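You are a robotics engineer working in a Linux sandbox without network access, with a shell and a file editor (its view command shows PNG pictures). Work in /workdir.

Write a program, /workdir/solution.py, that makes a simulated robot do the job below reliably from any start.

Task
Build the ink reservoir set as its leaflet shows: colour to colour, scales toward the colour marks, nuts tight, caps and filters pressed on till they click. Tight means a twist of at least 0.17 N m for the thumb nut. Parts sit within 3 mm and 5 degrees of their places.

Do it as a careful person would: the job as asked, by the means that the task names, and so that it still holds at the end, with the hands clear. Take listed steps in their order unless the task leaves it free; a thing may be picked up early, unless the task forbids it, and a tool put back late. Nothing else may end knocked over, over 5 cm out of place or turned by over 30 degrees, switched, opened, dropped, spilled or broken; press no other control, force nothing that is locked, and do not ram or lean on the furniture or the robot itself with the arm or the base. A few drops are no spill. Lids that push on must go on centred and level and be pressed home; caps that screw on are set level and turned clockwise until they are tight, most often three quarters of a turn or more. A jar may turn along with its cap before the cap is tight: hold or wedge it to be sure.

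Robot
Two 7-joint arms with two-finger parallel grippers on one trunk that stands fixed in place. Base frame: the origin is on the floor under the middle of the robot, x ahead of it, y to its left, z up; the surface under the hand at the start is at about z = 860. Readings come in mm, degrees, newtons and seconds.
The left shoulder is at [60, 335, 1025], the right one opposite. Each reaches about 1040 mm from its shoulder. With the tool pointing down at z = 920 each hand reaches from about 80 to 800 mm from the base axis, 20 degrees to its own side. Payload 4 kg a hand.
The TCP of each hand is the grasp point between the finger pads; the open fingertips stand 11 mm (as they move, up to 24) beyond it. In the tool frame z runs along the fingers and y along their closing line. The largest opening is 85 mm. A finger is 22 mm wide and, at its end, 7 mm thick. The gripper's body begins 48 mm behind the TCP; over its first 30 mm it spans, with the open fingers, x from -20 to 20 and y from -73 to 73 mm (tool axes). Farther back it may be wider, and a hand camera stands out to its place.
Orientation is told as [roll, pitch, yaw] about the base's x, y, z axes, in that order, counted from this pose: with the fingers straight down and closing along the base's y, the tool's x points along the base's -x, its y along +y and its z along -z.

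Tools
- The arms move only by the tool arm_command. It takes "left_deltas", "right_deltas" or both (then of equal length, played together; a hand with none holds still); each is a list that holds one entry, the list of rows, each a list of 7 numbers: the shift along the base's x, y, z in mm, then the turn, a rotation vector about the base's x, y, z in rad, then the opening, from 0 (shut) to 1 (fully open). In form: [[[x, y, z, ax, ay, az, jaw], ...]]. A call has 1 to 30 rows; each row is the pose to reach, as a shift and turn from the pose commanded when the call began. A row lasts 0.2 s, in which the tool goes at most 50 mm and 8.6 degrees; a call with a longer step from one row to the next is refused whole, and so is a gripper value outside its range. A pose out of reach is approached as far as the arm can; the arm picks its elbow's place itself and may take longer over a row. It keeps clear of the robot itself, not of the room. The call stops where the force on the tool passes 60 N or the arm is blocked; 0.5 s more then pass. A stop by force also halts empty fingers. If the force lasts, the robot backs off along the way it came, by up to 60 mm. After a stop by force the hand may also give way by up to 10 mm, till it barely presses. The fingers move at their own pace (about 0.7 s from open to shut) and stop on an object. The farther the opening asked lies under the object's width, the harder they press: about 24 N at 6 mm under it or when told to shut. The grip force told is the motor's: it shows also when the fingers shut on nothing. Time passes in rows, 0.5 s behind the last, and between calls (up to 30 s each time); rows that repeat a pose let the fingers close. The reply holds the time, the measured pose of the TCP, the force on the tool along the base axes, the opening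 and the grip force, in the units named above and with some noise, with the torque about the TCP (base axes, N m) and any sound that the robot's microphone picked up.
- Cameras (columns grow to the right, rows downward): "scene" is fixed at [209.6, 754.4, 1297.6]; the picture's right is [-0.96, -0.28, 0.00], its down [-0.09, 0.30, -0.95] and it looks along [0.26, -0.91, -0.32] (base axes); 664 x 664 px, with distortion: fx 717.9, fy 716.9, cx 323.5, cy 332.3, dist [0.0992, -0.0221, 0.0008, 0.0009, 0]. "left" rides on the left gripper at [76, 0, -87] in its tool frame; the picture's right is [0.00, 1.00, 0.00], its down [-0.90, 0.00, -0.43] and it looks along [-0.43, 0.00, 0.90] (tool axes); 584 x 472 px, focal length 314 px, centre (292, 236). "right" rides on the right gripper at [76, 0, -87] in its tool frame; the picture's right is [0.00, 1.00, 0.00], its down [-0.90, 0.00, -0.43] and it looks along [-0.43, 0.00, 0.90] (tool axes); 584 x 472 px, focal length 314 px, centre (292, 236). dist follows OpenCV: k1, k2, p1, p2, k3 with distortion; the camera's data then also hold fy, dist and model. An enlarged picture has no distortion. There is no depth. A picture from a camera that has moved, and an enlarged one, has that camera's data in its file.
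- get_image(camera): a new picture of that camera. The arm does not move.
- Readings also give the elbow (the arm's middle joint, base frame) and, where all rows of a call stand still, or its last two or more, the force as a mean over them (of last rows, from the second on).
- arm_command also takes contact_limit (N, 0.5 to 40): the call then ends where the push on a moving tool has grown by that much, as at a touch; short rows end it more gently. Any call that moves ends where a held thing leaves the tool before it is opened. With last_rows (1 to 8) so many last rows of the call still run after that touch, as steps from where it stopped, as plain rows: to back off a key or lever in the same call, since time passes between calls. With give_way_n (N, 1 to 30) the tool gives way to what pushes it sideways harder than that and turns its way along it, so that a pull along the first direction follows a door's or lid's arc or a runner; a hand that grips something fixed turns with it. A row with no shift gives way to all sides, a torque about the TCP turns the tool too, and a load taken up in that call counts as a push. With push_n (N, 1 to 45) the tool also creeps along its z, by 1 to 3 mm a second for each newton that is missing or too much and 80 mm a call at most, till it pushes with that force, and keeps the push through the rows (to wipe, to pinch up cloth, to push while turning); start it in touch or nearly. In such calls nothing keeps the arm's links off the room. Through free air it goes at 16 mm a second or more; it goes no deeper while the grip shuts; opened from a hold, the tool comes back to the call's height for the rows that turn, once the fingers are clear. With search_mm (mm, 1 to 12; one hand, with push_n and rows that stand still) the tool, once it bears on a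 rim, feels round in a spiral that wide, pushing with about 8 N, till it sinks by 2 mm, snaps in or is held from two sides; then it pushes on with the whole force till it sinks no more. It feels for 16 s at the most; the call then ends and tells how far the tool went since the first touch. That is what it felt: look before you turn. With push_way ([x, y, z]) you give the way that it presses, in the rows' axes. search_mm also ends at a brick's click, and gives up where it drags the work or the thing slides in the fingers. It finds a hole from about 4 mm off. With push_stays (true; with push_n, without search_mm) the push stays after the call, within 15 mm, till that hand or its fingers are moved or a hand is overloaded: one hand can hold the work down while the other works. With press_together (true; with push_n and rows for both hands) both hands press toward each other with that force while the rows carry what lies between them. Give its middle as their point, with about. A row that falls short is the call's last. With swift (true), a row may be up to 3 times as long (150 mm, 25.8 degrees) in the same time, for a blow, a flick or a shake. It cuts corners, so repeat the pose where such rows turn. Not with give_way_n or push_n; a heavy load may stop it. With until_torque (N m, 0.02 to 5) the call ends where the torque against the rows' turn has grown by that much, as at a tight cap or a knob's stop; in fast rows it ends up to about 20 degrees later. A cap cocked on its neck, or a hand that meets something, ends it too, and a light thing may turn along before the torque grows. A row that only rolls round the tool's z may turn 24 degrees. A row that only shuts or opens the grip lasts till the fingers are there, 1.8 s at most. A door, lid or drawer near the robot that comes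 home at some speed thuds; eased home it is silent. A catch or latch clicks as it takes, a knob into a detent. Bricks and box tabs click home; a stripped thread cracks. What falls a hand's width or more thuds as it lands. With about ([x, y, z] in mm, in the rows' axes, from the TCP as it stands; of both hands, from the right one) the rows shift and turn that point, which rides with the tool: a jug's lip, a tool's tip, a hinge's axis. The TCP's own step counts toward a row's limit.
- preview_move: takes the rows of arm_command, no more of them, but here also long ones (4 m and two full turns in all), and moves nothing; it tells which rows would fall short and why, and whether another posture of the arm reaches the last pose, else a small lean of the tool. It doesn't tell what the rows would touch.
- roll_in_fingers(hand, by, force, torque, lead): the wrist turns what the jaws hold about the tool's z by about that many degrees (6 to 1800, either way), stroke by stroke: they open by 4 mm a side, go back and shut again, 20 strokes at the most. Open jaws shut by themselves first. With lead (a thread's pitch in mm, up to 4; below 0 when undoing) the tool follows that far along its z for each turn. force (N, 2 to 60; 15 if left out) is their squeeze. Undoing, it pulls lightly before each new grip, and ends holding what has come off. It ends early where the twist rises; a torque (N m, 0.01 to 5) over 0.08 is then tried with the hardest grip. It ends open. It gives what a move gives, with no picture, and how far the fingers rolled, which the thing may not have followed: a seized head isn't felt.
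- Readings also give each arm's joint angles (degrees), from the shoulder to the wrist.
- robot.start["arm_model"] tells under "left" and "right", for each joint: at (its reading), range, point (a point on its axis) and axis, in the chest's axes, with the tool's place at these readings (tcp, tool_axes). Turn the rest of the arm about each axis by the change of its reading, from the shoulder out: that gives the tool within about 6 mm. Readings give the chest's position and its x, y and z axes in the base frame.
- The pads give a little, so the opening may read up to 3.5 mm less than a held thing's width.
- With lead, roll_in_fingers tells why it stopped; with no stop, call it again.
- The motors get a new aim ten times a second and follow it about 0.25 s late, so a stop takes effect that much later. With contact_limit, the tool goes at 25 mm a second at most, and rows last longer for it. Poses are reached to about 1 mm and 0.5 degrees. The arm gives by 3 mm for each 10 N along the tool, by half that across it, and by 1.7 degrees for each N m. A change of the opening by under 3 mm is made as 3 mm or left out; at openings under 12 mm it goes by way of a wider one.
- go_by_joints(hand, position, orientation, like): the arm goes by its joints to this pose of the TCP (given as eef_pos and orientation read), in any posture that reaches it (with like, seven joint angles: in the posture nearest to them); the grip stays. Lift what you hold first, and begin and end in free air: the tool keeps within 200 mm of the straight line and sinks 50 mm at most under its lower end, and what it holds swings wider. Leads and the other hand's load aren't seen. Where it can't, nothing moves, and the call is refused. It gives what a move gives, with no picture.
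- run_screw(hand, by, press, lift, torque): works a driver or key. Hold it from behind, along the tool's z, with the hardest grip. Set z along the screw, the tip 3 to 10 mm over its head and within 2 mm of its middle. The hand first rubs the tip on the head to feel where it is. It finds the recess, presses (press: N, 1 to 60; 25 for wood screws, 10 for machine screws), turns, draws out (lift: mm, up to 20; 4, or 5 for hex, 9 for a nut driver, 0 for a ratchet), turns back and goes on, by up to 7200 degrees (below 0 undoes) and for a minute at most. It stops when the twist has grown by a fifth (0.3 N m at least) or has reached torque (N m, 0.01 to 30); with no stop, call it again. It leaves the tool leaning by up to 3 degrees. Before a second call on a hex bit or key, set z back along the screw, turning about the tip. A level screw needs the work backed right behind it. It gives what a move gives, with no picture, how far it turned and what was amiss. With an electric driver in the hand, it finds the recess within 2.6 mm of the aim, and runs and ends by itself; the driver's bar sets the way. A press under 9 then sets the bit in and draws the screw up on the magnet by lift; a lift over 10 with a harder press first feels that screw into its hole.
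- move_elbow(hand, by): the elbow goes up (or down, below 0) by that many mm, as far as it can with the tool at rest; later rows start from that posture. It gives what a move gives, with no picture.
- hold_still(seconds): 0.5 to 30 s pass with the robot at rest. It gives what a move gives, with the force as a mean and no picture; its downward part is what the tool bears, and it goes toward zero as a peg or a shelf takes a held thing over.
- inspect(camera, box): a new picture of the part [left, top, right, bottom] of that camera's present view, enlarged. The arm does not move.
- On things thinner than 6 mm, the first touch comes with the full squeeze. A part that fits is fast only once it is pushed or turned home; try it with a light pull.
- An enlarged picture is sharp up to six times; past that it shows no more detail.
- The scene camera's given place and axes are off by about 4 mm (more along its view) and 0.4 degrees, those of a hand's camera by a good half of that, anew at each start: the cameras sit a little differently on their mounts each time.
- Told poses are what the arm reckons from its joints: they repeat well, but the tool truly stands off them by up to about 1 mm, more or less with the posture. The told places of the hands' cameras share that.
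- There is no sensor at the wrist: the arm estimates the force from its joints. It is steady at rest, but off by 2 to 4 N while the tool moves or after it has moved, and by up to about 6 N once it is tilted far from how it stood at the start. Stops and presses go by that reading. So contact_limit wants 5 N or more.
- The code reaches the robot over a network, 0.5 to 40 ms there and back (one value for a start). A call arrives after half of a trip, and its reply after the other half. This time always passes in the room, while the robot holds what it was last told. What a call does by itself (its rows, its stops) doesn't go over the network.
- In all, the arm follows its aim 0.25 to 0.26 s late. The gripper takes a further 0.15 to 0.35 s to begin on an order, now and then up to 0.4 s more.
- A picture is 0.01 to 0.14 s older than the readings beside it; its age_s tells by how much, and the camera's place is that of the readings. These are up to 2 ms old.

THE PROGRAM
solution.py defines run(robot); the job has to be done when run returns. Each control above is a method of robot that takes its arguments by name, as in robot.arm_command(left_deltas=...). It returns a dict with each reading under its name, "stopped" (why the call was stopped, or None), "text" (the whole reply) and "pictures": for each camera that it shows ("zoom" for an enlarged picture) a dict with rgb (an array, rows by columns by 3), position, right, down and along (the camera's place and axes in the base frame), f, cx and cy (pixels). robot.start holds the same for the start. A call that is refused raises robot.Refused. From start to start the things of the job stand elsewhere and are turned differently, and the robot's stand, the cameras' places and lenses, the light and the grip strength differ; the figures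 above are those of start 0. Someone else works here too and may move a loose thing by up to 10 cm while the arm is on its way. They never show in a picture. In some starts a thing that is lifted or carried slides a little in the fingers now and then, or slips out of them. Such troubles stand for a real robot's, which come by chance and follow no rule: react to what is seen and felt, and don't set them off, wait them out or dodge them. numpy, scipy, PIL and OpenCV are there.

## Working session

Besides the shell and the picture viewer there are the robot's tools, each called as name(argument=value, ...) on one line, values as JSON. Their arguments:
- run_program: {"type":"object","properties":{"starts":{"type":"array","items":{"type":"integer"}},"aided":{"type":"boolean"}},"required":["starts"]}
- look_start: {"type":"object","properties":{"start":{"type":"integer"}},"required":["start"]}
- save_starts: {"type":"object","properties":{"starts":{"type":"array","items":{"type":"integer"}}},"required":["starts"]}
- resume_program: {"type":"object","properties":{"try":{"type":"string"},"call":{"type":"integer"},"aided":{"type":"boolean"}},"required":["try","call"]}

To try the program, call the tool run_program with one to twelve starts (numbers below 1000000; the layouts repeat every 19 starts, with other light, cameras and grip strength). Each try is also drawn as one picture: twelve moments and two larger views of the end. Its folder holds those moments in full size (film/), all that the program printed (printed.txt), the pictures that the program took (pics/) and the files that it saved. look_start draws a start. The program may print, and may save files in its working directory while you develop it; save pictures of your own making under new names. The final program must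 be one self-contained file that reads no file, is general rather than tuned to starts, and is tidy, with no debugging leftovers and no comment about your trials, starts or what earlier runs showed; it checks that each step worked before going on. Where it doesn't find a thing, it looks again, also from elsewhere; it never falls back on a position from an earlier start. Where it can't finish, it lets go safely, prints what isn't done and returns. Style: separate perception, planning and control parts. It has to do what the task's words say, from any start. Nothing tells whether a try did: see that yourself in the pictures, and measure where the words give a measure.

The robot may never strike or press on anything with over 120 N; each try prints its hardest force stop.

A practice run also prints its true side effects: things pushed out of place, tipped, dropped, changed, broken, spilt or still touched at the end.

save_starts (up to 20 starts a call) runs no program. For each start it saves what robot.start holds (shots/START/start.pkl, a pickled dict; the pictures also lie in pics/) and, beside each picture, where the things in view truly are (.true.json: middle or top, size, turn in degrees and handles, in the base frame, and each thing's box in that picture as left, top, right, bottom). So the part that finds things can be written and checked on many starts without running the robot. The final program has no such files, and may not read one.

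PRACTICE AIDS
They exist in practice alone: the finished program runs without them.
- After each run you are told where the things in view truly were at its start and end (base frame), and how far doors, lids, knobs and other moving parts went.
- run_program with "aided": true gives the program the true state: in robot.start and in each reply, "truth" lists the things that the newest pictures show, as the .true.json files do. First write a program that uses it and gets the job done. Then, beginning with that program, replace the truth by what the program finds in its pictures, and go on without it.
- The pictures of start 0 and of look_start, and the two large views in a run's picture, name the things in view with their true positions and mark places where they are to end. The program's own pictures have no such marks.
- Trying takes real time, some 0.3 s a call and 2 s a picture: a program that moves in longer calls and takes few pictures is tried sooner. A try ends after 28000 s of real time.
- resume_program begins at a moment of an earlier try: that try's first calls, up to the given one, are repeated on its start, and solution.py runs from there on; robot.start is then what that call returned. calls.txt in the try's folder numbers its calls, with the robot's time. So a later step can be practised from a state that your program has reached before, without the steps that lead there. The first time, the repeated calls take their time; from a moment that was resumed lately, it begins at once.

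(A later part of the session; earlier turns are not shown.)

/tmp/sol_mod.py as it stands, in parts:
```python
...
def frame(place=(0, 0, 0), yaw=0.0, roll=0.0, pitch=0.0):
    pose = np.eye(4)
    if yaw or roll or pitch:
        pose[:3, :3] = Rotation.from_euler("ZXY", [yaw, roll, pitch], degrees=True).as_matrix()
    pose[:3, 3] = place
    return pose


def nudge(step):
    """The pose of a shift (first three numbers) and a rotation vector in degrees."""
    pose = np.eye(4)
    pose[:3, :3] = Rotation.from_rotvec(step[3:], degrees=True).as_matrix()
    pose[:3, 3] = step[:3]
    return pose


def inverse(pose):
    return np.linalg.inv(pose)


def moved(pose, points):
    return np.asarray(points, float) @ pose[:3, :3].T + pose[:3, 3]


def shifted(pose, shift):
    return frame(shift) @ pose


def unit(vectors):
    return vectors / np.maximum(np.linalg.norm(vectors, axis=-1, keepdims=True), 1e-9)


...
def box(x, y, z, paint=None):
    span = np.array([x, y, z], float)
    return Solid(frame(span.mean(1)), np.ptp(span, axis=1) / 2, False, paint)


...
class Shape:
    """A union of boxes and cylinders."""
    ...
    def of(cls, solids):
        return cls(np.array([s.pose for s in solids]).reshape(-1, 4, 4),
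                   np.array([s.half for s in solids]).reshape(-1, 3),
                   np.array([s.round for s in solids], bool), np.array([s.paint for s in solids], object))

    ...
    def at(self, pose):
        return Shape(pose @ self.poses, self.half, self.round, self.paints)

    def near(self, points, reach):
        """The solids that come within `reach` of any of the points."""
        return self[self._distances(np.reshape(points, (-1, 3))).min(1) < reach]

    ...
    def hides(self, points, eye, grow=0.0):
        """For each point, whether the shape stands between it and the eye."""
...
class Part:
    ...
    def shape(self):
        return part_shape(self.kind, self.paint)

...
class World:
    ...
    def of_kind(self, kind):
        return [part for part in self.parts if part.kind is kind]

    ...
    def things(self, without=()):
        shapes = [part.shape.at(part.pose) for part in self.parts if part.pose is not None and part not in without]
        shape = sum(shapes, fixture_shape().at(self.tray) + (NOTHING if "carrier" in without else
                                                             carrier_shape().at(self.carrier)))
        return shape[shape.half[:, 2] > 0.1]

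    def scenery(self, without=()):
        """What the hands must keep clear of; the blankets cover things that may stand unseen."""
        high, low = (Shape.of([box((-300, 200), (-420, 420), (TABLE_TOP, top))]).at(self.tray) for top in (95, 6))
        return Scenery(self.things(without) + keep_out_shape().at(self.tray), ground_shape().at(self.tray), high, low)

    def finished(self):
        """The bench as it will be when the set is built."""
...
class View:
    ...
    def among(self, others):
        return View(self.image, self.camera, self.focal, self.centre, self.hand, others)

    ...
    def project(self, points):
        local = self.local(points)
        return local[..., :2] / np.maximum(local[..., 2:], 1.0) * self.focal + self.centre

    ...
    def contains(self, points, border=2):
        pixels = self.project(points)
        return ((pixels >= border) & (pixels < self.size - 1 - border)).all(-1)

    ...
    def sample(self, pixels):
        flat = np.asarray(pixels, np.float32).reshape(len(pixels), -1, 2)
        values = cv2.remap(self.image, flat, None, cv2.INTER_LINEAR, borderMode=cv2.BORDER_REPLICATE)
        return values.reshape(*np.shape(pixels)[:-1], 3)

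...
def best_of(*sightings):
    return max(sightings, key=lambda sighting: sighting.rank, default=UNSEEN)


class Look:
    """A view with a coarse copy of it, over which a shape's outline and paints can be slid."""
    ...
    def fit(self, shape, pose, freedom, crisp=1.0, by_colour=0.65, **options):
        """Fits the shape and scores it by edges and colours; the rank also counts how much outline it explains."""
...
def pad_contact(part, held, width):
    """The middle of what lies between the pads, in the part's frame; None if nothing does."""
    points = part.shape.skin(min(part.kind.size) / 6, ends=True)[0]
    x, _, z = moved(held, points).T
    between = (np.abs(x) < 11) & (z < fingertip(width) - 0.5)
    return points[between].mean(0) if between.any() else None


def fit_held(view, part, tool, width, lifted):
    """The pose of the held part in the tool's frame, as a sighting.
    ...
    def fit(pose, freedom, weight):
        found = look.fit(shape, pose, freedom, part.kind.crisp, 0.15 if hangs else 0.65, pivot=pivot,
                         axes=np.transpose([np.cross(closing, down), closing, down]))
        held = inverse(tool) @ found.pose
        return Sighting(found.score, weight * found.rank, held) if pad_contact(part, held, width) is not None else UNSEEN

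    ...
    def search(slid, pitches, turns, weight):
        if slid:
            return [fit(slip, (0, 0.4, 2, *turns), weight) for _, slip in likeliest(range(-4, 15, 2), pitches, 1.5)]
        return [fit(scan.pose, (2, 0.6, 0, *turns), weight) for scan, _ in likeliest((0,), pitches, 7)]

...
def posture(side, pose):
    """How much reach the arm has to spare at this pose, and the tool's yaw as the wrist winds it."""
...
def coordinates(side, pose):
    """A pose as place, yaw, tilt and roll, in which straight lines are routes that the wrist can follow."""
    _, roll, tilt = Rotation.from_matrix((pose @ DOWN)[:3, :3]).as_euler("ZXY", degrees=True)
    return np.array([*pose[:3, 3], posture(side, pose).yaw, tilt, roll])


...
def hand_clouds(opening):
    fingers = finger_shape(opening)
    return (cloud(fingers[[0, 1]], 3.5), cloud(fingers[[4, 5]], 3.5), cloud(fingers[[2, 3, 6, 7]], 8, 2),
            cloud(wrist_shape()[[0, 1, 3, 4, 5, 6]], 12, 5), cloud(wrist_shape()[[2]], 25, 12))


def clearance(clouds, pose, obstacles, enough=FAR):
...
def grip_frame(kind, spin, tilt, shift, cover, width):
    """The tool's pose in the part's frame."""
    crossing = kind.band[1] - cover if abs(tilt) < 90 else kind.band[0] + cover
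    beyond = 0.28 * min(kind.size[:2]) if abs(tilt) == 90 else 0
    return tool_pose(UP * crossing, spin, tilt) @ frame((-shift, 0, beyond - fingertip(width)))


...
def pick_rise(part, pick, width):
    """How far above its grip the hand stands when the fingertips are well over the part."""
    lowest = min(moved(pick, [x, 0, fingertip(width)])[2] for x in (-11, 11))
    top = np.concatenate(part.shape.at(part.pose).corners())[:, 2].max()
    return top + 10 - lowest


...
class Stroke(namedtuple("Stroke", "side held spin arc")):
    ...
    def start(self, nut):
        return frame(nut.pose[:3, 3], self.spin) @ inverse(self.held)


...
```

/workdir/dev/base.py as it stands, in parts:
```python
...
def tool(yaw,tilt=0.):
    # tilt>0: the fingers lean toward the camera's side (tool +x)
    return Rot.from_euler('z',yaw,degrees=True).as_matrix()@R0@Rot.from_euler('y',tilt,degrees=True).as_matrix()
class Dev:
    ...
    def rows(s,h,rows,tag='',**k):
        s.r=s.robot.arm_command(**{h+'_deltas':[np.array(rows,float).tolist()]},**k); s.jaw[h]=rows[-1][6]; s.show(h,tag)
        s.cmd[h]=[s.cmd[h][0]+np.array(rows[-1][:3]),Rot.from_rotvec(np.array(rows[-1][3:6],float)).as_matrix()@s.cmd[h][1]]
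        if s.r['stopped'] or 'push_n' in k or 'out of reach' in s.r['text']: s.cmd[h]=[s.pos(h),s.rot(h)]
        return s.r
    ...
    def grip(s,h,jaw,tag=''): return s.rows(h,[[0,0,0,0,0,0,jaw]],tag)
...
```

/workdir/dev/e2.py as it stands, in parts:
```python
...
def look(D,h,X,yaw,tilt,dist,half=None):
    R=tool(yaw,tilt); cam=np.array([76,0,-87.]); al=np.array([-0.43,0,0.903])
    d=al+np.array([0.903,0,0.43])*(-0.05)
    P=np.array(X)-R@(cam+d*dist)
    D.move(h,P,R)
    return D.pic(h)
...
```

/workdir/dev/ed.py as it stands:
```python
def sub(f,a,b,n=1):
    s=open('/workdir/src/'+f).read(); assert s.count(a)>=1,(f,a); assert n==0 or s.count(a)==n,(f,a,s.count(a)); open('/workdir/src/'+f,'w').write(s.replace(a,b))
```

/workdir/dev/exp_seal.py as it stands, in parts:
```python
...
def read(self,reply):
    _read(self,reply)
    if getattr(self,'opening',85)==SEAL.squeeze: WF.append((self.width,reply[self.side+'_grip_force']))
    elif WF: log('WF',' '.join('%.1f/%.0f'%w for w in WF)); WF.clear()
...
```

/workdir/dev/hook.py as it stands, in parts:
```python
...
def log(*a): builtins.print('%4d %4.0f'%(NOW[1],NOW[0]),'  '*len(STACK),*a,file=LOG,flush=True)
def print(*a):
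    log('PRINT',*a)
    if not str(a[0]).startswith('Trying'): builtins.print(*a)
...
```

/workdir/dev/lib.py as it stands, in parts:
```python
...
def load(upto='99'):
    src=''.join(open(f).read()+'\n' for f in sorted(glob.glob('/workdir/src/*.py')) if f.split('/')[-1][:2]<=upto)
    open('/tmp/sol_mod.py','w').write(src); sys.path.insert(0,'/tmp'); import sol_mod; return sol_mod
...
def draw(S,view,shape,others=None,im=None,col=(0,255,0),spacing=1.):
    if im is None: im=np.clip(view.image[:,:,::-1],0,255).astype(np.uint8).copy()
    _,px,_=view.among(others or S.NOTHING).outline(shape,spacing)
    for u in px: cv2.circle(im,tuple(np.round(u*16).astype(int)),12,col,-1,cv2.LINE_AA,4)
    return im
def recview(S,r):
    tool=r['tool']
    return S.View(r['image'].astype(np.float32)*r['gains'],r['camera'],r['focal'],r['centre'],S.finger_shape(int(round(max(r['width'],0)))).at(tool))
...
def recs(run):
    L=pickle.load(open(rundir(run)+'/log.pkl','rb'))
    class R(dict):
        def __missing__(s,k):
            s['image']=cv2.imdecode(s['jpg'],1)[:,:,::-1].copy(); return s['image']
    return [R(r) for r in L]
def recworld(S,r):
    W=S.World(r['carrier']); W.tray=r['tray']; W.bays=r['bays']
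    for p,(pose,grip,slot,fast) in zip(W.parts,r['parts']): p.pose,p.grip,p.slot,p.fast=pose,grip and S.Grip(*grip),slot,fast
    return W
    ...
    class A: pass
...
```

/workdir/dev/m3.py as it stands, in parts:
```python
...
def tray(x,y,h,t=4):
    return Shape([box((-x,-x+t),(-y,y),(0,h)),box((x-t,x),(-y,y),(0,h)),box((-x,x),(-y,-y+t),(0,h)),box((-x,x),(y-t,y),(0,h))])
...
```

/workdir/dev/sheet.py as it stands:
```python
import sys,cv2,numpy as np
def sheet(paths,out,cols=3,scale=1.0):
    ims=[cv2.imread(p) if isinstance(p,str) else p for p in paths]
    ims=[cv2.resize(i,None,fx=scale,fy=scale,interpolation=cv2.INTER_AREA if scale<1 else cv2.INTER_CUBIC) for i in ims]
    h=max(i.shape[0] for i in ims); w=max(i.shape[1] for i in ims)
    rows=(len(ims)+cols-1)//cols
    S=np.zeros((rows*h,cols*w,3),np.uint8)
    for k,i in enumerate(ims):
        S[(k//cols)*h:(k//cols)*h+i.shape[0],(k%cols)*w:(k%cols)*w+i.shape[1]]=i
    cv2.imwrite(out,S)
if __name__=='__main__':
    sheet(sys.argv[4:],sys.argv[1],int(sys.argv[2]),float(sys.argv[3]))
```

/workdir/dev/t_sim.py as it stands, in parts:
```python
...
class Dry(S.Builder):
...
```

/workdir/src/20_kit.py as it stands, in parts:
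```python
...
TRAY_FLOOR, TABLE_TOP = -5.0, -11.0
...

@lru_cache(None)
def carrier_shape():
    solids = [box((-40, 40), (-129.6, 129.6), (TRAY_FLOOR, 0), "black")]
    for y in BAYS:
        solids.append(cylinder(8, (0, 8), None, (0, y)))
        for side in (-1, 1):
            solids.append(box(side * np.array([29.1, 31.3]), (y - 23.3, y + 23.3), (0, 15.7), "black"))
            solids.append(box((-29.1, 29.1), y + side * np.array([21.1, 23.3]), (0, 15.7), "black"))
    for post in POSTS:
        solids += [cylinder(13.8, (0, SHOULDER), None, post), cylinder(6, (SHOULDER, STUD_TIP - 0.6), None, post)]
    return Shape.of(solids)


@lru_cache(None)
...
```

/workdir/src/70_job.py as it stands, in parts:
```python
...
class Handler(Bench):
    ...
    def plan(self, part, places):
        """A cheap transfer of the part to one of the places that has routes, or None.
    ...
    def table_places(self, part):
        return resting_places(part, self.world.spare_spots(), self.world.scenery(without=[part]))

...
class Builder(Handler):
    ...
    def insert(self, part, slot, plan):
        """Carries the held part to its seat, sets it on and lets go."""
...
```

View /tmp/a.png

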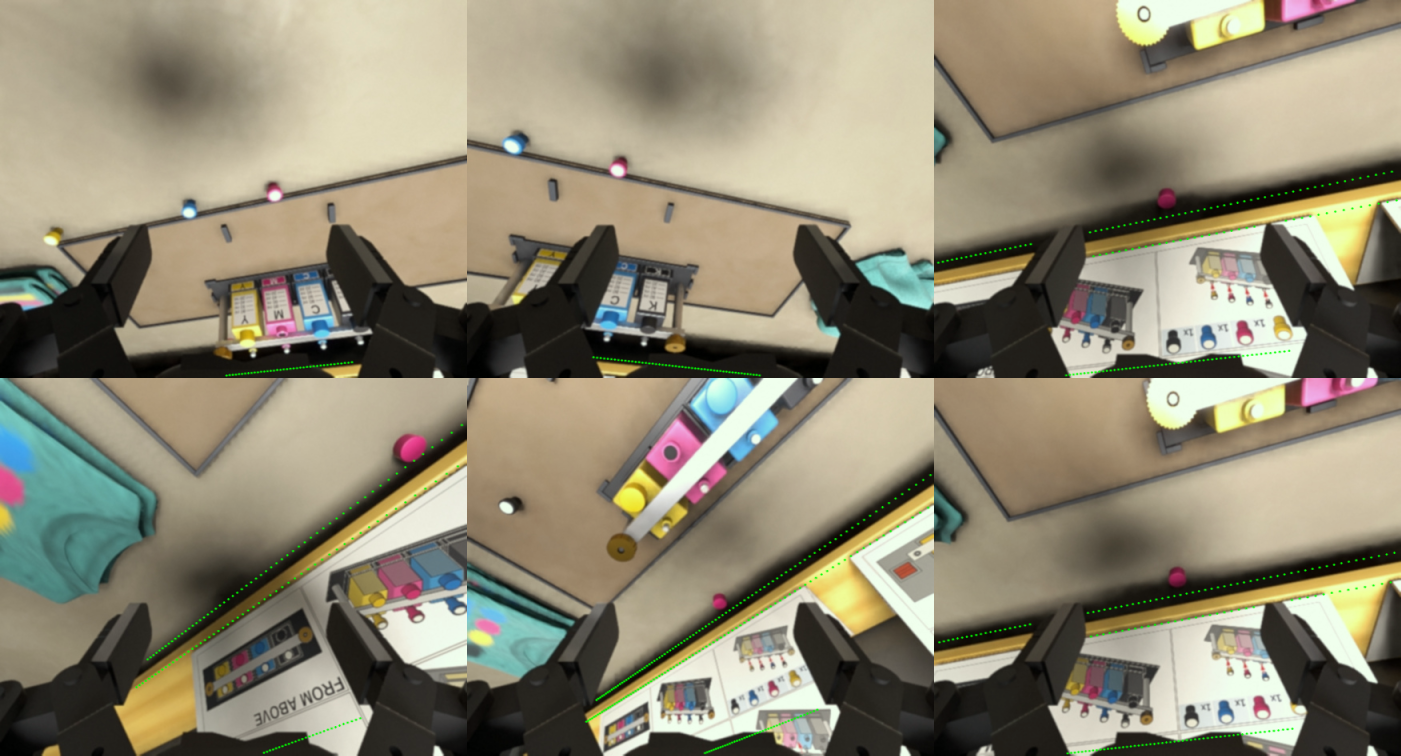

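```bash
cd /workdir && cat > dev/t_shelf.py <<'E'
import sys; sys.path.insert(0,'dev')
from lib import *
S=load('40')
for run in sys.argv[1:]:
    L=recs(run); rows=[]
    for i,r in enumerate(L):
        if r['args'] or r['call']<60: continue
        W=recworld(S,r); v=recview(S,r); T=S.inverse(W.tray); e=S.moved(T,v.eye)
        for y in range(-400,401,50):
            # a ray fan in the plane y=const
            zs=np.arange(30,110,.25); P=S.moved(W.tray,np.c_[np.full(len(zs),165.),np.full(len(zs),y),zs])
            if not v.contains(P,5).all() or v.hand.hides(P,v.eye,8).any() or W.things().hides(P,v.eye,5).any() or np.linalg.norm(P[0]-v.eye)>380 or e[0]>120: continue
            c=v.sample(v.project(P))/255; h=cv2.cvtColor(c[None].astype(np.float32),cv2.COLOR_RGB2HSV)[0]
            wood=(np.abs(h[:,0]-42)<12)&(h[:,1]>.45)&(h[:,2]>.25)
            if wood.sum()<20 or wood[0]: continue
            z=zs[np.argmax(wood)]
            rows.append(((e[2]-z)/(165-e[0]),z,y))
    R=np.array(rows); A=np.c_[np.ones(len(R)),R[:,0]]; k=np.ones(len(R),bool)
    for _ in range(8):
        b=np.linalg.lstsq(A[k],R[k,1],rcond=None)[0]; res=R[:,1]-A@b; k=np.abs(res)<max(2.5*np.median(np.abs(res)),.5)
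    print(run,len(R),'lower front edge x=%.1f z=%.1f'%(165+b[1],b[0]),'res',np.median(np.abs(res)).round(2),'slopes',R[k,0].min().round(1),R[k,0].max().round(1),L[-1]['tray'][:3,3].round(1))
E
python dev/t_shelf.py 35.42 35.40 35.49 35.44 35.47 34.29
```

```text
35.42 703 lower front edge x=167.3 z=64.2 res 0.56 slopes 0.5 3.6 [604.5 -49.8 871. ]
35.40 6 lower front edge x=158.6 z=71.1 res 0.26 slopes 0.7 0.7 [ 655.5 -100.3  870.8]
35.49 45 lower front edge x=166.7 z=65.1 res 0.63 slopes 0.7 2.7 [603.4 -49.7 870.9]
35.44 9 lower front edge x=167.7 z=63.6 res 0.12 slopes 0.7 1.7 [603.6 -50.4 871. ]
35.47 10 lower front edge x=165.9 z=66.7 res 0.2 slopes 0.8 1.6 [603.9 -50.2 871. ]
34.29 33 lower front edge x=168.5 z=63.5 res 0.2 slopes 0.6 2.8 [603.4 -50.4 871. ]
```

```bash
cd /workdir && cp -r src /tmp/src_035 && python - <<'E'
import sys; sys.path.insert(0,'dev')
from ed import sub
sub('20_kit.py','''@lru_cache(None)
def keep_out_shape():
    """Room left to the shelf behind the tray, to the leaflets that lean on it and to whatever lies beside the tray."""
    beside = [box((-260, 200), side * np.array([350, 700]), (TABLE_TOP, TABLE_TOP + 50)) for side in (-1, 1)]
    leaflets = Shape.of([box((0, 100), (-900, 900), (0, 300))]).at(frame((168, 0, 88), pitch=22))
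    return Shape.of(beside + [box((158, 400), (-900, 900), (62, 94))]) + leaflets
''','''@lru_cache(None)
def shelf_shape():
    """The shelf behind the tray and the leaflets that lean on it, in the carrier's frame."""
    leaflets = Shape.of([box((0, 100), (-900, 900), (0, 300))]).at(frame((168, 0, 88), pitch=22))
    return Shape.of([box((165, 400), (-900, 900), (62.5, 92))]) + leaflets


@lru_cache(None)
def keep_out_shape():
    """Room left to the shelf and to whatever lies beside the tray."""
    beside = [box((-260, 200), side * np.array([350, 700]), (TABLE_TOP, TABLE_TOP + 50)) for side in (-1, 1)]
    return Shape.of(beside) + shelf_shape()
''')
E
cat > dev/t_under2.py <<'E'
import sys; sys.path.insert(0,'/workdir/dev')
from t_sim import *
def built(off,upto):
    W=S.World(S.frame((604+off[0],-50+off[1],871))); W.bays=dict(zip(S.INKS,S.BAYS)); F=W.finished(); done=True
    for kind,slots in S.STAGES:
        if kind is upto: done=False
        for i,(p,slot) in enumerate(zip(W.of_kind(kind),slots)):
            if done: p.pose=F.of_kind(kind)[i].pose; p.slot=slot; p.fast=True
    return W
if __name__=='__main__':
  cases=[(k,x,y,off) for k in (S.CAP,S.FILTER,S.SEAL) for x in (186,195) for y in (-155,0,200) for off in ((0,0),(100,-50))]
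  for kind,x,y,off in cases[int(sys.argv[1])::2]:
    W=built(off,kind); p=W.of_kind(kind)[0]; p.pose=W.tray@S.frame((x,y,-11),20)
    B=Dry(W); S.print=lambda *a:B.notes.append(a[0]); t=time.time()
    for a in (0,7):
        B.attempts[p]=a; plan=B.plan(p,B.table_places(p))
        if plan: break
    if plan: print(kind.name,x,y,off,a,round(plan.cost,1),S.coordinates(plan.grip.side,plan.pick),'%.0fs'%(time.time()-t),flush=True)
    else: print(kind.name,x,y,off,'none','%.0fs'%(time.time()-t),flush=True)
E
(timeout 550 python dev/t_under2.py 0 > /tmp/u0 &  timeout 550 python dev/t_under2.py 1 > /tmp/u1; wait); cat /tmp/u0 /tmp/u1
```

```text
filler cap 186 -155 (0, 0) none 29s
filler cap 186 0 (0, 0) none 29s
filler cap 186 200 (0, 0) 7 20.8 [ 771.8  150.   884.4 -180.    55.     0. ] 33s
filler cap 195 -155 (0, 0) none 30s
filler cap 195 0 (0, 0) none 29s
filler cap 195 200 (0, 0) 7 27.4 [ 779.8  150.   881.  -180.    64.     0. ] 31s
vent filter 186 -155 (0, 0) none 32s
vent filter 186 0 (0, 0) none 21s
vent filter 186 200 (0, 0) 0 28.3 [ 770.8  150.   889.  -180.    64.     0. ] 8s
vent filter 195 -155 (0, 0) none 15s
vent filter 195 0 (0, 0) none 15s
vent filter 195 200 (0, 0) 7 27.4 [ 775.8  150.   881.  -180.    64.     0. ] 18s
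port seal 186 -155 (0, 0) none 13s
port seal 186 0 (0, 0) none 13s
port seal 186 200 (0, 0) none 13s
port seal 195 -155 (0, 0) none 11s
port seal 195 0 (0, 0) 7 29.6 [779.8 -50.  881.2 180.   64.    0. ] 12s
port seal 195 200 (0, 0) 7 30.7 [779.8 150.  881.2 180.   64.    0. ] 13s
filler cap 186 -155 (100, -50) none 24s
filler cap 186 0 (100, -50) none 15s
filler cap 186 200 (100, -50) 7 21.2 [ 871.8  100.   884.4 -180.    55.     0. ] 15s
filler cap 195 -155 (100, -50) none 18s
filler cap 195 0 (100, -50) none 26s
filler cap 195 200 (100, -50) 7 27.5 [879.8 100.  881.  180.   64.    0. ] 35s
vent filter 186 -155 (100, -50) none 25s
vent filter 186 0 (100, -50) none 28s
vent filter 186 200 (100, -50) 0 28.4 [870.8 100.  889.  180.   64.    0. ] 12s
vent filter 195 -155 (100, -50) none 22s
vent filter 195 0 (100, -50) none 13s
vent filter 195 200 (100, -50) 7 27.5 [875.8 100.  881.  180.   64.    0. ] 20s
port seal 186 -155 (100, -50) none 12s
port seal 186 0 (100, -50) none 13s
port seal 186 200 (100, -50) none 12s
port seal 195 -155 (100, -50) none 12s
port seal 195 0 (100, -50) 7 28.7 [ 879.8 -100.   881.2  180.    64.     0. ] 13s
port seal 195 200 (100, -50) 7 29.0 [879.8 100.  881.2 180.   64.    0. ] 12s
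```

```bash
cd /workdir && cat > dev/t_under3.py <<'E'
import sys; sys.path.insert(0,'/workdir/dev')
from t_under2 import *
x,y=float(sys.argv[1]),float(sys.argv[2]); kind=S.CAP
W=built((0,0),kind); p=W.of_kind(kind)[0]; p.pose=W.tray@S.frame((x,y,-11),0)
sc=W.scenery(without=[p]); shelf=S.shelf_shape().at(W.tray); things=W.things(without=[p]); beside=S.keep_out_shape().at(W.tray)[[0,1]]
for tilt in (35,45,55,64,-45,-55):
  for spin in range(0,360,15):
    taken=S.grip_frame(kind,spin,tilt,0,7.5,21); pick=p.pose@taken
    if pick[0,2]<0.2: continue
    rise=S.pick_rise(p,pick,21); cl=S.hand_clouds(30)
    f=lambda o,l:'/'.join('%3.0f'%S.clearance([c],S.shifted(pick,S.UP*l),o,40) for c in cl[1:])
    if S.clearance(cl,pick,shelf)>-8: print(tilt,spin,'rise%.0f'%rise,'spare',[int(S.posture(s,pick).spare) for s in S.SIDES],'gr%.0f'%S.clearance(cl,pick,sc.ground),'shelf',f(shelf,0),'|',f(shelf,rise),'things',f(things,0),'beside%.0f'%S.clearance(cl,pick,beside))
E
python dev/t_under3.py 186 -155; python dev/t_under3.py 186 0
```

```text
45 165 rise25 spare [29, 23] gr-1 shelf  32/  1/ -6/ 40 |   7/-12/ -6/ 40 things  40/ 40/ 19/ -3 beside60
45 180 rise25 spare [-8, -7] gr-1 shelf  32/ 11/  2/ 40 |   7/ -6/ 11/ 40 things  40/ 40/ 23/  4 beside60
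45 195 rise25 spare [-59, -17] gr-1 shelf  32/  1/ -6/ 40 |   7/-12/ -6/ 40 things  40/ 40/ 29/ 27 beside60
55 150 rise26 spare [-11, 61] gr-2 shelf  37/  3/ -5/ 40 |  13/-13/-15/ 40 things  40/ 36/  3/-17 beside60
55 165 rise26 spare [25, 36] gr-2 shelf  37/ 13/  7/ 40 |  12/ -4/  4/ 40 things  40/ 38/  2/-12 beside60
55 180 rise26 spare [19, 19] gr-2 shelf  36/ 21/ 24/ 40 |  10/  2/ 25/ 40 things  40/ 40/  8/-13 beside60
55 195 rise26 spare [-41, -2] gr-2 shelf  36/ 13/  7/ 40 |  10/ -4/  4/ 40 things  40/ 38/  8/ 15 beside60
55 210 rise26 spare [-110, 29] gr-2 shelf  36/  3/ -5/ 40 |  10/-13/-15/ 40 things  40/ 36/ 10/ 40 beside60
64 135 rise27 spare [8, 89] gr-3 shelf  40/  8/ -5/ 35 |  17/-13/-18/ 39 things  40/ 27/  2/-22 beside60
64 150 rise27 spare [6, 63] gr-3 shelf  40/ 15/  6/ 40 |  17/ -6/-11/ 40 things  40/ 23/ -6/-24 beside60
64 165 rise27 spare [29, 31] gr-6 shelf  40/ 23/ 19/ 40 |  17/  0/ 13/ 40 things  40/ 26/ -6/-22 beside60
64 180 rise27 spare [36, -3] gr-5 shelf  40/ 29/ 37/ 40 |  16/  9/ 34/ 40 things  40/ 33/ -5/-15 beside60
64 195 rise27 spare [-31, -14] gr-6 shelf  40/ 23/ 19/ 40 |  13/  0/ 13/ 40 things  40/ 26/ -6/ 17 beside60
64 210 rise27 spare [-108, 18] gr-3 shelf  40/ 15/  6/ 40 |  13/ -6/-11/ 40 things  40/ 23/ -4/ 20 beside47
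64 225 rise27 spare [-186, 53] gr-3 shelf  40/  8/ -5/ 35 |  13/-13/-18/ 39 things  40/ 27/  2/ 16 beside17
-45 0 rise25 spare [-8, -7] gr-1 shelf  32/ 11/ 14/ 40 |   7/ -6/ 14/ 40 things  40/ 40/-11/  0 beside60
-45 15 rise25 spare [-59, -17] gr-1 shelf  32/  1/ -6/ 40 |   7/-12/ -6/ 40 things  40/ 40/  6/ 25 beside60
-45 345 rise25 spare [29, 23] gr-1 shelf  32/  1/ -6/ 40 |   7/-12/ -6/ 40 things  40/ 40/-14/ -3 beside60
-55 0 rise26 spare [19, 19] gr-27 shelf  36/ 21/ 26/ 40 |  10/  2/ 25/ 40 things  40/ 40/ -6/-10 beside60
-55 15 rise26 spare [-41, 17] gr-27 shelf  37/ 13/  7/ 40 |  12/ -4/  4/ 40 things  40/ 38/ -4/ 18 beside60
-55 30 rise26 spare [-110, 29] gr-21 shelf  37/  3/ -5/ 40 |  13/-13/-15/ 40 things  40/ 36/ -7/ 40 beside44
-55 330 rise26 spare [-11, 61] gr-21 shelf  36/  3/ -5/ 40 |  10/-13/-15/ 40 things  40/ 36/-24/-12 beside60
-55 345 rise26 spare [25, 36] gr-27 shelf  36/ 13/  7/ 40 |  10/ -4/  4/ 40 things  40/ 38/-22/-12 beside60
45 165 rise25 spare [7, 52] gr-1 shelf  32/  1/ -6/ 40 |   7/-12/ -6/ 40 things  40/ 40/ 11/ -2 beside60
45 180 rise25 spare [39, 18] gr-1 shelf  32/ 11/  2/ 40 |   7/ -6/ 11/ 40 things  40/ 40/ 11/  1 beside60
45 195 rise25 spare [51, -12] gr-1 shelf  32/  1/ -6/ 40 |   7/-12/ -6/ 40 things  40/ 40/ 11/ -2 beside60
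55 150 rise26 spare [-5, 77] gr-2 shelf  37/  3/ -5/ 40 |  13/-13/-15/ 40 things  40/ 36/  3/-17 beside60
55 165 rise26 spare [6, 54] gr-2 shelf  37/ 13/  7/ 40 |  12/ -4/  4/ 40 things  40/ 38/ -8/-17 beside60
55 180 rise26 spare [36, 25] gr-2 shelf  36/ 21/ 24/ 40 |  10/  2/ 25/ 40 things  40/ 40/-11/-17 beside60
55 195 rise26 spare [71, 7] gr-2 shelf  36/ 13/  7/ 40 |  10/ -4/  4/ 40 things  40/ 38/ -8/-17 beside60
55 210 rise26 spare [8, 9] gr-2 shelf  36/  3/ -5/ 40 |  10/-13/-15/ 40 things  40/ 36/  3/-17 beside60
64 135 rise27 spare [36, 9] gr-3 shelf  40/  8/ -5/ 35 |  17/-13/-18/ 39 things  40/ 27/  2/-18 beside60
64 150 rise27 spare [-15, 86] gr-3 shelf  40/ 15/  6/ 40 |  17/ -6/-11/ 40 things  40/ 23/ -6/-23 beside60
64 165 rise27 spare [23, 67] gr-6 shelf  40/ 23/ 19/ 40 |  17/  0/ 13/ 40 things  40/ 26/-17/-24 beside60
64 180 rise27 spare [49, 35] gr-5 shelf  40/ 29/ 37/ 40 |  16/  9/ 34/ 40 things  40/ 33/-17/-21 beside60
64 195 rise27 spare [77, -6] gr-6 shelf  40/ 23/ 19/ 40 |  13/  0/ 13/ 40 things  40/ 26/-17/-24 beside60
64 210 rise27 spare [14, 0] gr-3 shelf  40/ 15/  6/ 40 |  13/ -6/-11/ 40 things  40/ 23/ -6/-23 beside60
64 225 rise27 spare [-63, 41] gr-3 shelf  40/  8/ -5/ 35 |  13/-13/-18/ 39 things  40/ 27/  2/-18 beside60
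-45 0 rise25 spare [39, 18] gr-1 shelf  32/ 11/ 14/ 40 |   7/ -6/ 14/ 40 things  40/ 40/-20/  1 beside60
-45 15 rise25 spare [51, -12] gr-1 shelf  32/  1/ -6/ 40 |   7/-12/ -6/ 40 things  40/ 40/-20/  3 beside60
-45 345 rise25 spare [7, 52] gr-1 shelf  32/  1/ -6/ 40 |   7/-12/ -6/ 40 things  40/ 40/-20/  3 beside60
-55 0 rise26 spare [36, 25] gr-27 shelf  36/ 21/ 26/ 40 |  10/  2/ 25/ 40 things  40/ 40/-24/-12 beside60
-55 15 rise26 spare [71, 7] gr-27 shelf  37/ 13/  7/ 40 |  12/ -4/  4/ 40 things  40/ 38/-24/-12 beside60
-55 30 rise26 spare [8, 9] gr-21 shelf  37/  3/ -5/ 40 |  13/-13/-15/ 40 things  40/ 36/-21/-13 beside60
-55 330 rise26 spare [-5, 77] gr-21 shelf  36/  3/ -5/ 40 |  10/-13/-15/ 40 things  40/ 36/-21/-13 beside60
-55 345 rise26 spare [6, 54] gr-27 shelf  36/ 13/  7/ 40 |  10/ -4/  4/ 40 things  40/ 38/-24/-12 beside60
```

```bash
cd /workdir && sed -n '/^ 884 1359    > press/,+8p' runs/035_start49/log.txt | cut -c1-170; python - <<'E'
import glob,re
n=0
for f in sorted(glob.glob('/workdir/runs/0[23]*/log.txt')):
    L=open(f).read().splitlines()
    for i,l in enumerate(L):
        m=re.search(r'align (\w+ (filler cap|vent filter))',l)
        if not m: continue
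        j=i+1
        while j<len(L) and not re.search('see_seated|fit_held|PRINT',L[j]): j+=1
        n+=1
        if not any('snap' in x for x in L[i:j]):
            k=j
            while k<len(L) and '> advance' not in L[k]: k+=1
            print(f.split('/')[-2],l.split()[0],m.group(1),'|',[re.sub(r'.*fit_held.*-> ','',x)[:32] for x in L[i-1:i]],[re.sub(r' +',' ',x[10:])[:26] for x in L[i+1:j+1]],'snap later' if any('snap' in x for x in L[j:k]) else 'NO', 'thud' if any('thud' in x for x in L[i:k]) else '')
print(n)
E
```

```text
 884 1359    > press blue vent filter
 891 1372      lower 991.7 8 -> 5.4 at[623.1, -24.0, 997.1]^0.6 w0.0 F8.8 T0.06 
 892 1374      push 12.0 1.6 -> None at[623.2, -23.9, 997.0]^0.7 w0.0 F11.6 T0.06 
 893 1377        TXT heard: snap
 893 1377      push 21.0 1.6 -> None at[623.2, -24.1, 996.0]^1.0 w0.0 F21.3 T0.05 
 894 1379      push 30.0 1.6 -> None at[623.0, -24.1, 995.9]^1.5 w0.0 F30.8 T0.03 
 898 1382      see_seated blue vent filter -> S0.86 [624.9, -24.3, 951.5]^0.1  #227 
 898 1382  > advance vent filter [black,pink,yellow]
 898 1382    plan pink vent filter -> T0.7 right held[-1.4, 0.0, 32.2]^10.0 pick[563, -338, 898, -270, 10, 0] place[618, -76, 984, -180, 10, 0]  
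025_start17 727 black filler cap | ['S0.80 [-2.7, 0.1, 27.3]^0.0 err['] [' lower 969.7 10 -> 9.4 at[', ' push 17 -> None at[585.0,', ' fit_held black filler cap'] NO 
025_start17 736 black filler cap | ['S0.84 [-2.7, 0.1, 27.4]^0.0 err['] [' lower 969.9 10 -> 9.2 at[', ' push 17 -> None at[586.5,', ' fit_held black filler cap'] NO 
025_start17 746 black filler cap | ['S0.81 [-2.7, 0.5, 27.3]^0.0 err['] [' lower 969.7 10 -> 9.2 at[', ' push 17 -> None at[586.3,', ' fit_held black filler cap'] NO 
025_start17 908 black filler cap | ['S0.79 [3.0, 0.4, 28.5]^0.1 err[-'] [' lower 970.9 10 -> 9.3 at[', ' push 17 -> None at[587.4,', ' fit_held black filler cap'] NO 
025_start17 918 black filler cap | ['S0.83 [3.0, 0.1, 28.8]^0.1 err[-'] [' lower 971.3 10 -> 8.6 at[', ' push 17 -> None at[588.0,', ' fit_held black filler cap'] NO 
025_start17 926 black filler cap | ['S0.90 [3.0, 0.4, 28.2]^0.1 err[-'] [' lower 970.6 10 -> 9.2 at[', ' push 17 -> None at[586.7,', ' fit_held black filler cap'] NO 
025_start17 969 black filler cap | ['S0.63 [-4.5, -0.2, 28.8]^0.1 err'] [' lower 971.3 10 -> 8.1 at[', ' push 17 -> None at[585.0,', ' fit_held black filler cap'] NO 
025_start17 977 black filler cap | ['S0.65 [-4.5, 0.2, 28.9]^0.0 err['] [' lower 971.5 10 -> 7.2 at[', ' push 17 -> None at[585.9,', ' fit_held black filler cap'] NO 
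025_start17 985 black filler cap | ['S0.64 [-4.5, 0.1, 29.0]^0.0 err['] [' lower 971.6 10 -> 7.7 at[', ' push 17 -> None at[585.5,', ' fit_held black filler cap'] NO 
025_start17 1029 black filler cap | ['S0.84 [3.3, 0.7, 28.5]^0.0 err[-'] [' lower 971.1 10 -> 7.8 at[', ' push 17 -> None at[587.8,', ' fit_held black filler cap'] NO 
025_start17 1039 black filler cap | ['S0.90 [3.3, 0.2, 27.5]^0.0 err[-'] [' lower 970.1 10 -> 8.7 at[', ' push 17 -> None at[587.3,', ' fit_held black filler cap'] NO 
025_start17 1049 black filler cap | ['S0.82 [3.3, 0.4, 28.2]^0.0 err[-'] [' lower 970.8 10 -> 8.0 at[', ' push 17 -> None at[587.8,', ' fit_held black filler cap'] NO 
025_start17 1112 black filler cap | ['S0.82 [-3.1, -0.2, 27.5]^0.1 err'] [' lower 970.1 10 -> 9.4 at[', ' push 17 -> None at[587.2,', ' fit_held black filler cap'] NO 
025_start17 1122 black filler cap | ['S0.83 [-3.1, 0.3, 27.9]^0.1 err['] [' lower 970.6 10 -> 8.7 at[', ' push 17 -> None at[586.6,', ' fit_held black filler cap'] NO 
025_start17 1132 black filler cap | ['S0.79 [-3.1, 0.0, 28.0]^0.1 err['] [' lower 970.7 10 -> 8.8 at[', ' push 17 -> None at[586.6,', ' fit_held black filler cap'] NO 
025_start17 1175 black filler cap | ['S0.82 [2.3, 0.3, 28.0]^0.0 err[-'] [' lower 970.7 10 -> 9.0 at[', ' push 17 -> None at[587.1,', ' fit_held black filler cap'] NO 
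025_start17 1185 black filler cap | ['S0.86 [2.3, 0.1, 28.4]^0.0 err[-'] [' lower 971.1 10 -> 8.5 at[', ' push 17 -> None at[589.0,', ' fit_held black filler cap'] NO 
025_start17 1195 black filler cap | ['S0.89 [2.3, 0.1, 27.7]^0.0 err[-'] [' lower 970.4 10 -> 9.1 at[', ' push 17 -> None at[588.2,', ' fit_held black filler cap'] NO 
025_start17 1239 black filler cap | ['S0.86 [-3.1, 0.2, 27.9]^0.0 err['] [' lower 970.6 10 -> 9.0 at[', ' push 17 -> None at[586.4,', ' fit_held black filler cap'] NO 
025_start17 1249 black filler cap | ['S0.87 [-3.1, 0.3, 27.8]^0.0 err['] [' lower 970.6 10 -> 9.0 at[', ' push 17 -> None at[586.1,', ' fit_held black filler cap'] NO 
025_start17 1259 black filler cap | ['S0.89 [-3.1, 0.2, 27.2]^0.0 err['] [' lower 970.1 10 -> 9.5 at[', ' push 17 -> None at[586.5,', ' fit_held black filler cap'] NO 
025_start17 1303 black filler cap | ['S0.82 [2.5, 0.6, 27.6]^0.1 err[-'] [' lower 970.5 10 -> 10.0 at', ' push 17 -> None at[588.5,', ' fit_held black filler cap'] NO 
025_start17 1311 black filler cap | ['S0.89 [2.5, 0.4, 27.9]^0.1 err[-'] [' lower 970.8 10 -> 9.6 at[', ' push 17 -> None at[588.9,', ' fit_held black filler cap'] NO 
025_start17 1321 black filler cap | ['S0.89 [2.5, 0.1, 28.0]^0.2 err[-'] [' lower 970.9 10 -> 9.5 at[', ' push 17 -> None at[588.8,', ' fit_held black filler cap'] NO 
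025_start17 1383 black filler cap | ['S0.66 [-3.5, 0.3, 28.3]^0.3 err['] [' lower 971.3 10 -> 7.1 at[', ' push 17 -> None at[587.3,', ' fit_held black filler cap'] NO 
025_start17 1393 black filler cap | ['S0.74 [-3.5, 0.6, 27.8]^0.3 err['] [' lower 970.7 10 -> 7.8 at[', ' push 17 -> None at[587.8,', ' fit_held black filler cap'] NO 
025_start17 1403 black filler cap | ['S0.75 [-3.5, 0.6, 28.0]^0.4 err['] [' lower 971.0 10 -> 7.4 at[', ' push 17 -> None at[586.4,', ' fit_held black filler cap'] NO 
025_start17 1444 black filler cap | ['S0.88 [3.3, 0.6, 27.7]^0.1 err[-'] [' lower 970.8 10 -> 9.1 at[', ' push 17 -> None at[587.5,', ' fit_held black filler cap'] NO 
025_start17 1454 black filler cap | ['S0.94 [3.3, 0.4, 27.5]^0.1 err[-'] [' lower 970.6 10 -> 8.9 at[', ' push 17 -> None at[588.7,', ' fit_held black filler cap'] NO 
025_start17 1464 black filler cap | ['S0.94 [3.3, 0.3, 27.4]^0.1 err[-'] [' lower 970.4 10 -> 8.9 at[', ' push 17 -> None at[588.6,', ' fit_held black filler cap'] NO 
025_start17 1507 black filler cap | ['S0.83 [3.0, 0.2, 27.7]^0.1 err[-'] [' lower 970.8 10 -> 8.4 at[', ' push 17 -> None at[588.0,', ' fit_held black filler cap'] NO 
025_start17 1517 black filler cap | ['S0.85 [3.0, 0.2, 27.9]^0.1 err[-'] [' lower 971.0 10 -> 8.2 at[', ' push 17 -> None at[587.7,', ' fit_held black filler cap'] NO 
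025_start17 1527 black filler cap | ['S0.85 [3.0, 0.4, 27.8]^0.1 err[-'] [' lower 970.9 10 -> 8.3 at[', ' push 17 -> None at[588.0,', ' fit_held black filler cap'] NO 
025_start17 1571 black filler cap | ['S0.79 [-2.4, 0.2, 27.9]^0.0 err['] [' lower 971.0 10 -> 8.5 at[', ' push 17 -> None at[586.9,', ' fit_held black filler cap'] NO 
025_start17 1581 black filler cap | ['S0.83 [-2.4, 0.5, 27.8]^0.0 err['] [' lower 970.9 10 -> 8.7 at[', ' push 17 -> None at[586.7,', ' fit_held black filler cap'] NO 
025_start17 1591 black filler cap | ['S0.75 [-2.4, 0.2, 28.5]^0.0 err['] [' lower 971.7 10 -> 7.6 at[', ' push 17 -> None at[587.9,', ' fit_held black filler cap'] NO 
025_start17 1679 black filler cap | ['S0.75 [-3.5, 0.4, 28.0]^0.1 err['] [' lower 971.2 10 -> 7.5 at[', ' push 17 -> None at[586.1,', ' fit_held black filler cap'] NO 
025_start17 1687 black filler cap | ['S0.80 [-3.5, 0.3, 27.9]^0.1 err['] [' lower 971.2 10 -> 7.4 at[', ' push 17 -> None at[585.3,', ' fit_held black filler cap'] NO 
025_start17 1695 black filler cap | ['S0.83 [-3.5, 0.3, 28.0]^0.1 err['] [' lower 971.4 10 -> 7.8 at[', ' push 17 -> None at[586.2,', ' fit_held black filler cap'] NO 
025_start17 1735 black filler cap | ['S0.80 [2.4, 0.2, 29.1]^0.0 err[-'] [' lower 972.5 10 -> 7.2 at[', ' push 17 -> None at[587.2,', ' fit_held black filler cap'] NO 
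025_start17 1745 black filler cap | ['S0.89 [2.4, 0.4, 27.9]^0.0 err[-'] [' lower 971.3 10 -> 8.9 at[', ' push 17 -> None at[586.5,', ' fit_held black filler cap'] NO 
025_start17 1755 black filler cap | ['S0.83 [2.4, 0.3, 27.4]^0.0 err[-'] [' lower 970.7 10 -> 9.3 at[', ' push 17 -> None at[585.3,', ' fit_held black filler cap'] NO 
025_start17 1815 black filler cap | ['S0.81 [-4.2, 0.3, 27.6]^0.1 err['] [' lower 970.9 10 -> 7.9 at[', ' push 17 -> None at[584.2,', ' fit_held black filler cap'] NO 
025_start17 1825 black filler cap | ['S0.84 [-4.2, 0.3, 28.0]^0.2 err['] [' lower 971.2 10 -> 8.3 at[', ' push 17 -> None at[584.3,', ' fit_held black filler cap'] NO 
025_start17 1835 black filler cap | ['S0.79 [-4.2, 0.3, 28.1]^0.2 err['] [' lower 971.5 10 -> 7.9 at[', ' push 17 -> None at[585.2,', ' fit_held black filler cap'] NO 
025_start3 863 black vent filter | ['S0.72 [-2.2, -0.4, 32.2]^10.0 er'] [' lower 983.3 10 -> 6.2 at[', ' STOP stopped in row 5 (le', ' push 17 -> None at[623.0,', ' push 17 2 -> None at[623.', ' see_seated black vent fil'] NO 
033_start19 816 black vent filter | ['S0.85 [-1.6, -0.2, 35.3]^10.0 er'] [' lower 986.0 10 -> 1.9 at[', ' push 17 2 -> None at[619.', ' see_seated black vent fil'] snap later 
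033_start19 918 yellow vent filter | ['S0.76 [-0.8, -0.3, 30.9]^10.0  w'] [' lower 981.7 10 -> 3.6 at[', ' push 17 -> None at[623.0,', ' fit_held yellow vent filt'] snap later 
033_start19 928 yellow vent filter | ['S0.77 [-0.8, -0.3, 31.1]^10.0  w'] [' lower 981.8 10 -> 3.4 at[', ' push 17 -> None at[622.5,', ' push 17 2 -> None at[623.', ' see_seated yellow vent fi'] snap later 
033_start22 771 black filler cap | ['S0.32 [4.0, -0.8, 28.1]^3.0 err['] [' lower 970.0 10 -> 4.9 at[', ' push 17 -> None at[587.5,', ' fit_held black filler cap'] NO 
033_start22 781 black filler cap | ['S0.39 [-5.7, -5.8, 26.2]^26.3 er'] [' TXT right hand out of rea', ' TXT right hand out of rea', ' TXT right hand out of rea', ' PRINT Trying again: the r'] NO 
033_start29 864 black vent filter | ['S0.79 [-1.9, 0.9, 31.0]^10.0 err'] [' lower 981.7 10 -> 3.7 at[', ' push 17 -> None at[617.7,', ' fit_held black vent filte'] snap later 
033_start29 872 black vent filter | ['S0.77 [-1.8, 0.8, 30.7]^10.0 err'] [' lower 981.3 10 -> 4.0 at[', ' push 17 -> None at[621.5,', ' fit_held black vent filte'] snap later 
033_start29 910 blue vent filter | ['S0.72 [-0.6, 0.6, 32.3]^10.0 err'] [' lower 982.7 10 -> 3.2 at[', ' push 17 -> None at[618.6,', ' fit_held blue vent filter'] NO 
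033_start29 920 blue vent filter | ['S0.72 [-0.5, 0.4, 31.8]^10.0 err'] [' lower 982.2 10 -> 3.7 at[', ' push 17 -> None at[620.5,', ' fit_held blue vent filter'] NO 
033_start29 928 blue vent filter | ['S0.70 [-0.5, 0.8, 31.8]^10.0 err'] [' lower 982.2 10 -> 3.6 at[', ' push 17 -> None at[621.0,', ' fit_held blue vent filter'] NO 
034_start29 1166 black vent filter | ['S0.70 [-1.6, 0.9, 30.4]^10.0 err'] [' lower 981.1 10 -> 4.6 at[', ' push 17 -> None at[621.4,', ' fit_held black vent filte'] snap later 
034_start29 1183 black vent filter | ['S0.67 [-1.5, 0.6, 29.7]^10.0 err'] [' lower 980.3 10 -> 5.2 at[', ' push 17 -> None at[621.5,', ' fit_held black vent filte'] snap later 
034_start29 1288 pink vent filter | ['S0.70 [-1.9, 0.8, 32.1]^10.0  w1'] [' lower 983.0 10 -> 3.1 at[', ' push 17 -> None at[620.2,', ' fit_held pink vent filter'] snap later 
035_start23 853 blue vent filter | ['S0.68 [1.3, 0.1, 31.9]^0.3  w17.'] [' lower 983.0 10 -> 3.4 at[', ' push 17 -> None at[624.2,', ' fit_held blue vent filter'] snap later 
035_start23 900 pink vent filter | ['S0.71 [-1.3, 0.3, 32.2]^10.0  w1'] [' lower 983.0 10 -> 3.6 at[', ' push 17 -> None at[620.4,', ' fit_held pink vent filter'] snap later 
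035_start23 942 yellow vent filter | ['S0.82 [-1.8, -0.1, 31.7]^10.0  w'] [' lower 982.6 10 -> 3.1 at[', ' push 17 -> None at[624.3,', ' fit_held yellow vent filt'] snap later 
035_start49 824 black vent filter | ['S0.50 [-3.1, -0.1, 35.7]^10.0  w'] [' lower 987.0 10 -> 1.9 at[', ' push 17 2 -> None at[620.', ' TXT heard: thud', ' see_seated black vent fil'] NO thud
035_start49 875 blue vent filter | ['S0.77 [-0.5, -0.0, 32.0]^10.0  w'] [' lower 982.6 10 -> 3.0 at[', ' push 17 -> None at[619.5,', ' push 17 2 -> None at[620.', ' see_seated blue vent filt'] snap later 
035_start49 945 yellow vent filter | ['S0.78 [-0.2, -0.2, 30.8]^7.7  w1'] [' lower 982.5 10 -> 3.1 at[', ' push 17 -> None at[627.9,', ' fit_held yellow vent filt'] snap later 
296
```

```bash
cd /workdir && cat > dev/t_swing.py <<'E'
import sys; sys.path.insert(0,'dev')
from lib import *
S=load('40'); L=recs(sys.argv[1]); ims=[]
for i in map(int,sys.argv[2:]):
    r=L[i]; W=recworld(S,r); part=[p for p in W.parts if p.grip][0]; tool=r['tool']; v=recview(S,r)
    v=v.among(W.things().near(tool[:3,3],200)); start=tool@part.grip.held; closing=tool[:3,1]; down=S.unit(closing*closing[2]-S.UP)
    pivot=S.pad_contact(part,part.grip.held,r['width']); look=S.Look(v,start[:3,3],.5); centre=S.moved(start,pivot); out=[]
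    for pitch in (-30,-20,-15,-10,-5,0,5,10,15,20,30):
        pose=S.frame(centre)@S.nudge(np.r_[0,0,0,pitch*closing])@S.frame(-centre)@start
        best=S.best_of(*(look.fit(part.shape,S.shifted(pose,down*s),(1,.4,2,.3,0,0),1,pivot=pivot,axes=np.transpose([np.cross(closing,down),closing,down])) for s in (-4,-2,0,2,4)))
        out.append((best.score,pitch,best.pose))
    print(i,' '.join('%d:%.2f'%(p,s) for s,p,_ in out),(S.inverse(tool)@max(out,key=lambda o:o[0])[2])[:3,3].round(1))
    ims.append(draw(S,v,part.shape.at(max(out,key=lambda o:o[0])[2]),spacing=.7))
sheet(ims,'/tmp/a.png',3,.8)
E
python dev/t_swing.py 35.49 203 204 205 206 207 223
```

```text
203 -30:0.51 -20:0.48 -15:0.55 -10:0.59 -5:0.56 0:0.63 5:0.66 10:0.57 15:0.47 20:0.45 30:0.32 [-0.3 -0.3 31.3]
204 -30:0.52 -20:0.54 -15:0.53 -10:0.56 -5:0.57 0:0.66 5:0.66 10:0.54 15:0.45 20:0.42 30:0.32 [-2.3 -0.7 32.1]
205 -30:0.61 -20:0.58 -15:0.57 -10:0.56 -5:0.60 0:0.68 5:0.68 10:0.57 15:0.49 20:0.43 30:0.39 [ 0.9 -0.2 32.1]
206 -30:0.60 -20:0.63 -15:0.56 -10:0.60 -5:0.59 0:0.67 5:0.64 10:0.55 15:0.51 20:0.47 30:0.43 [ 0.5 -0.5 31.3]
207 -30:0.59 -20:0.63 -15:0.57 -10:0.60 -5:0.59 0:0.67 5:0.68 10:0.58 15:0.55 20:0.46 30:0.44 [ 1.2 -0.1 32.3]
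223 -30:0.38 -20:0.33 -15:0.40 -10:0.42 -5:0.52 0:0.71 5:0.57 10:0.43 15:0.37 20:0.32 30:0.26 [-0.6  0.  33. ]
```

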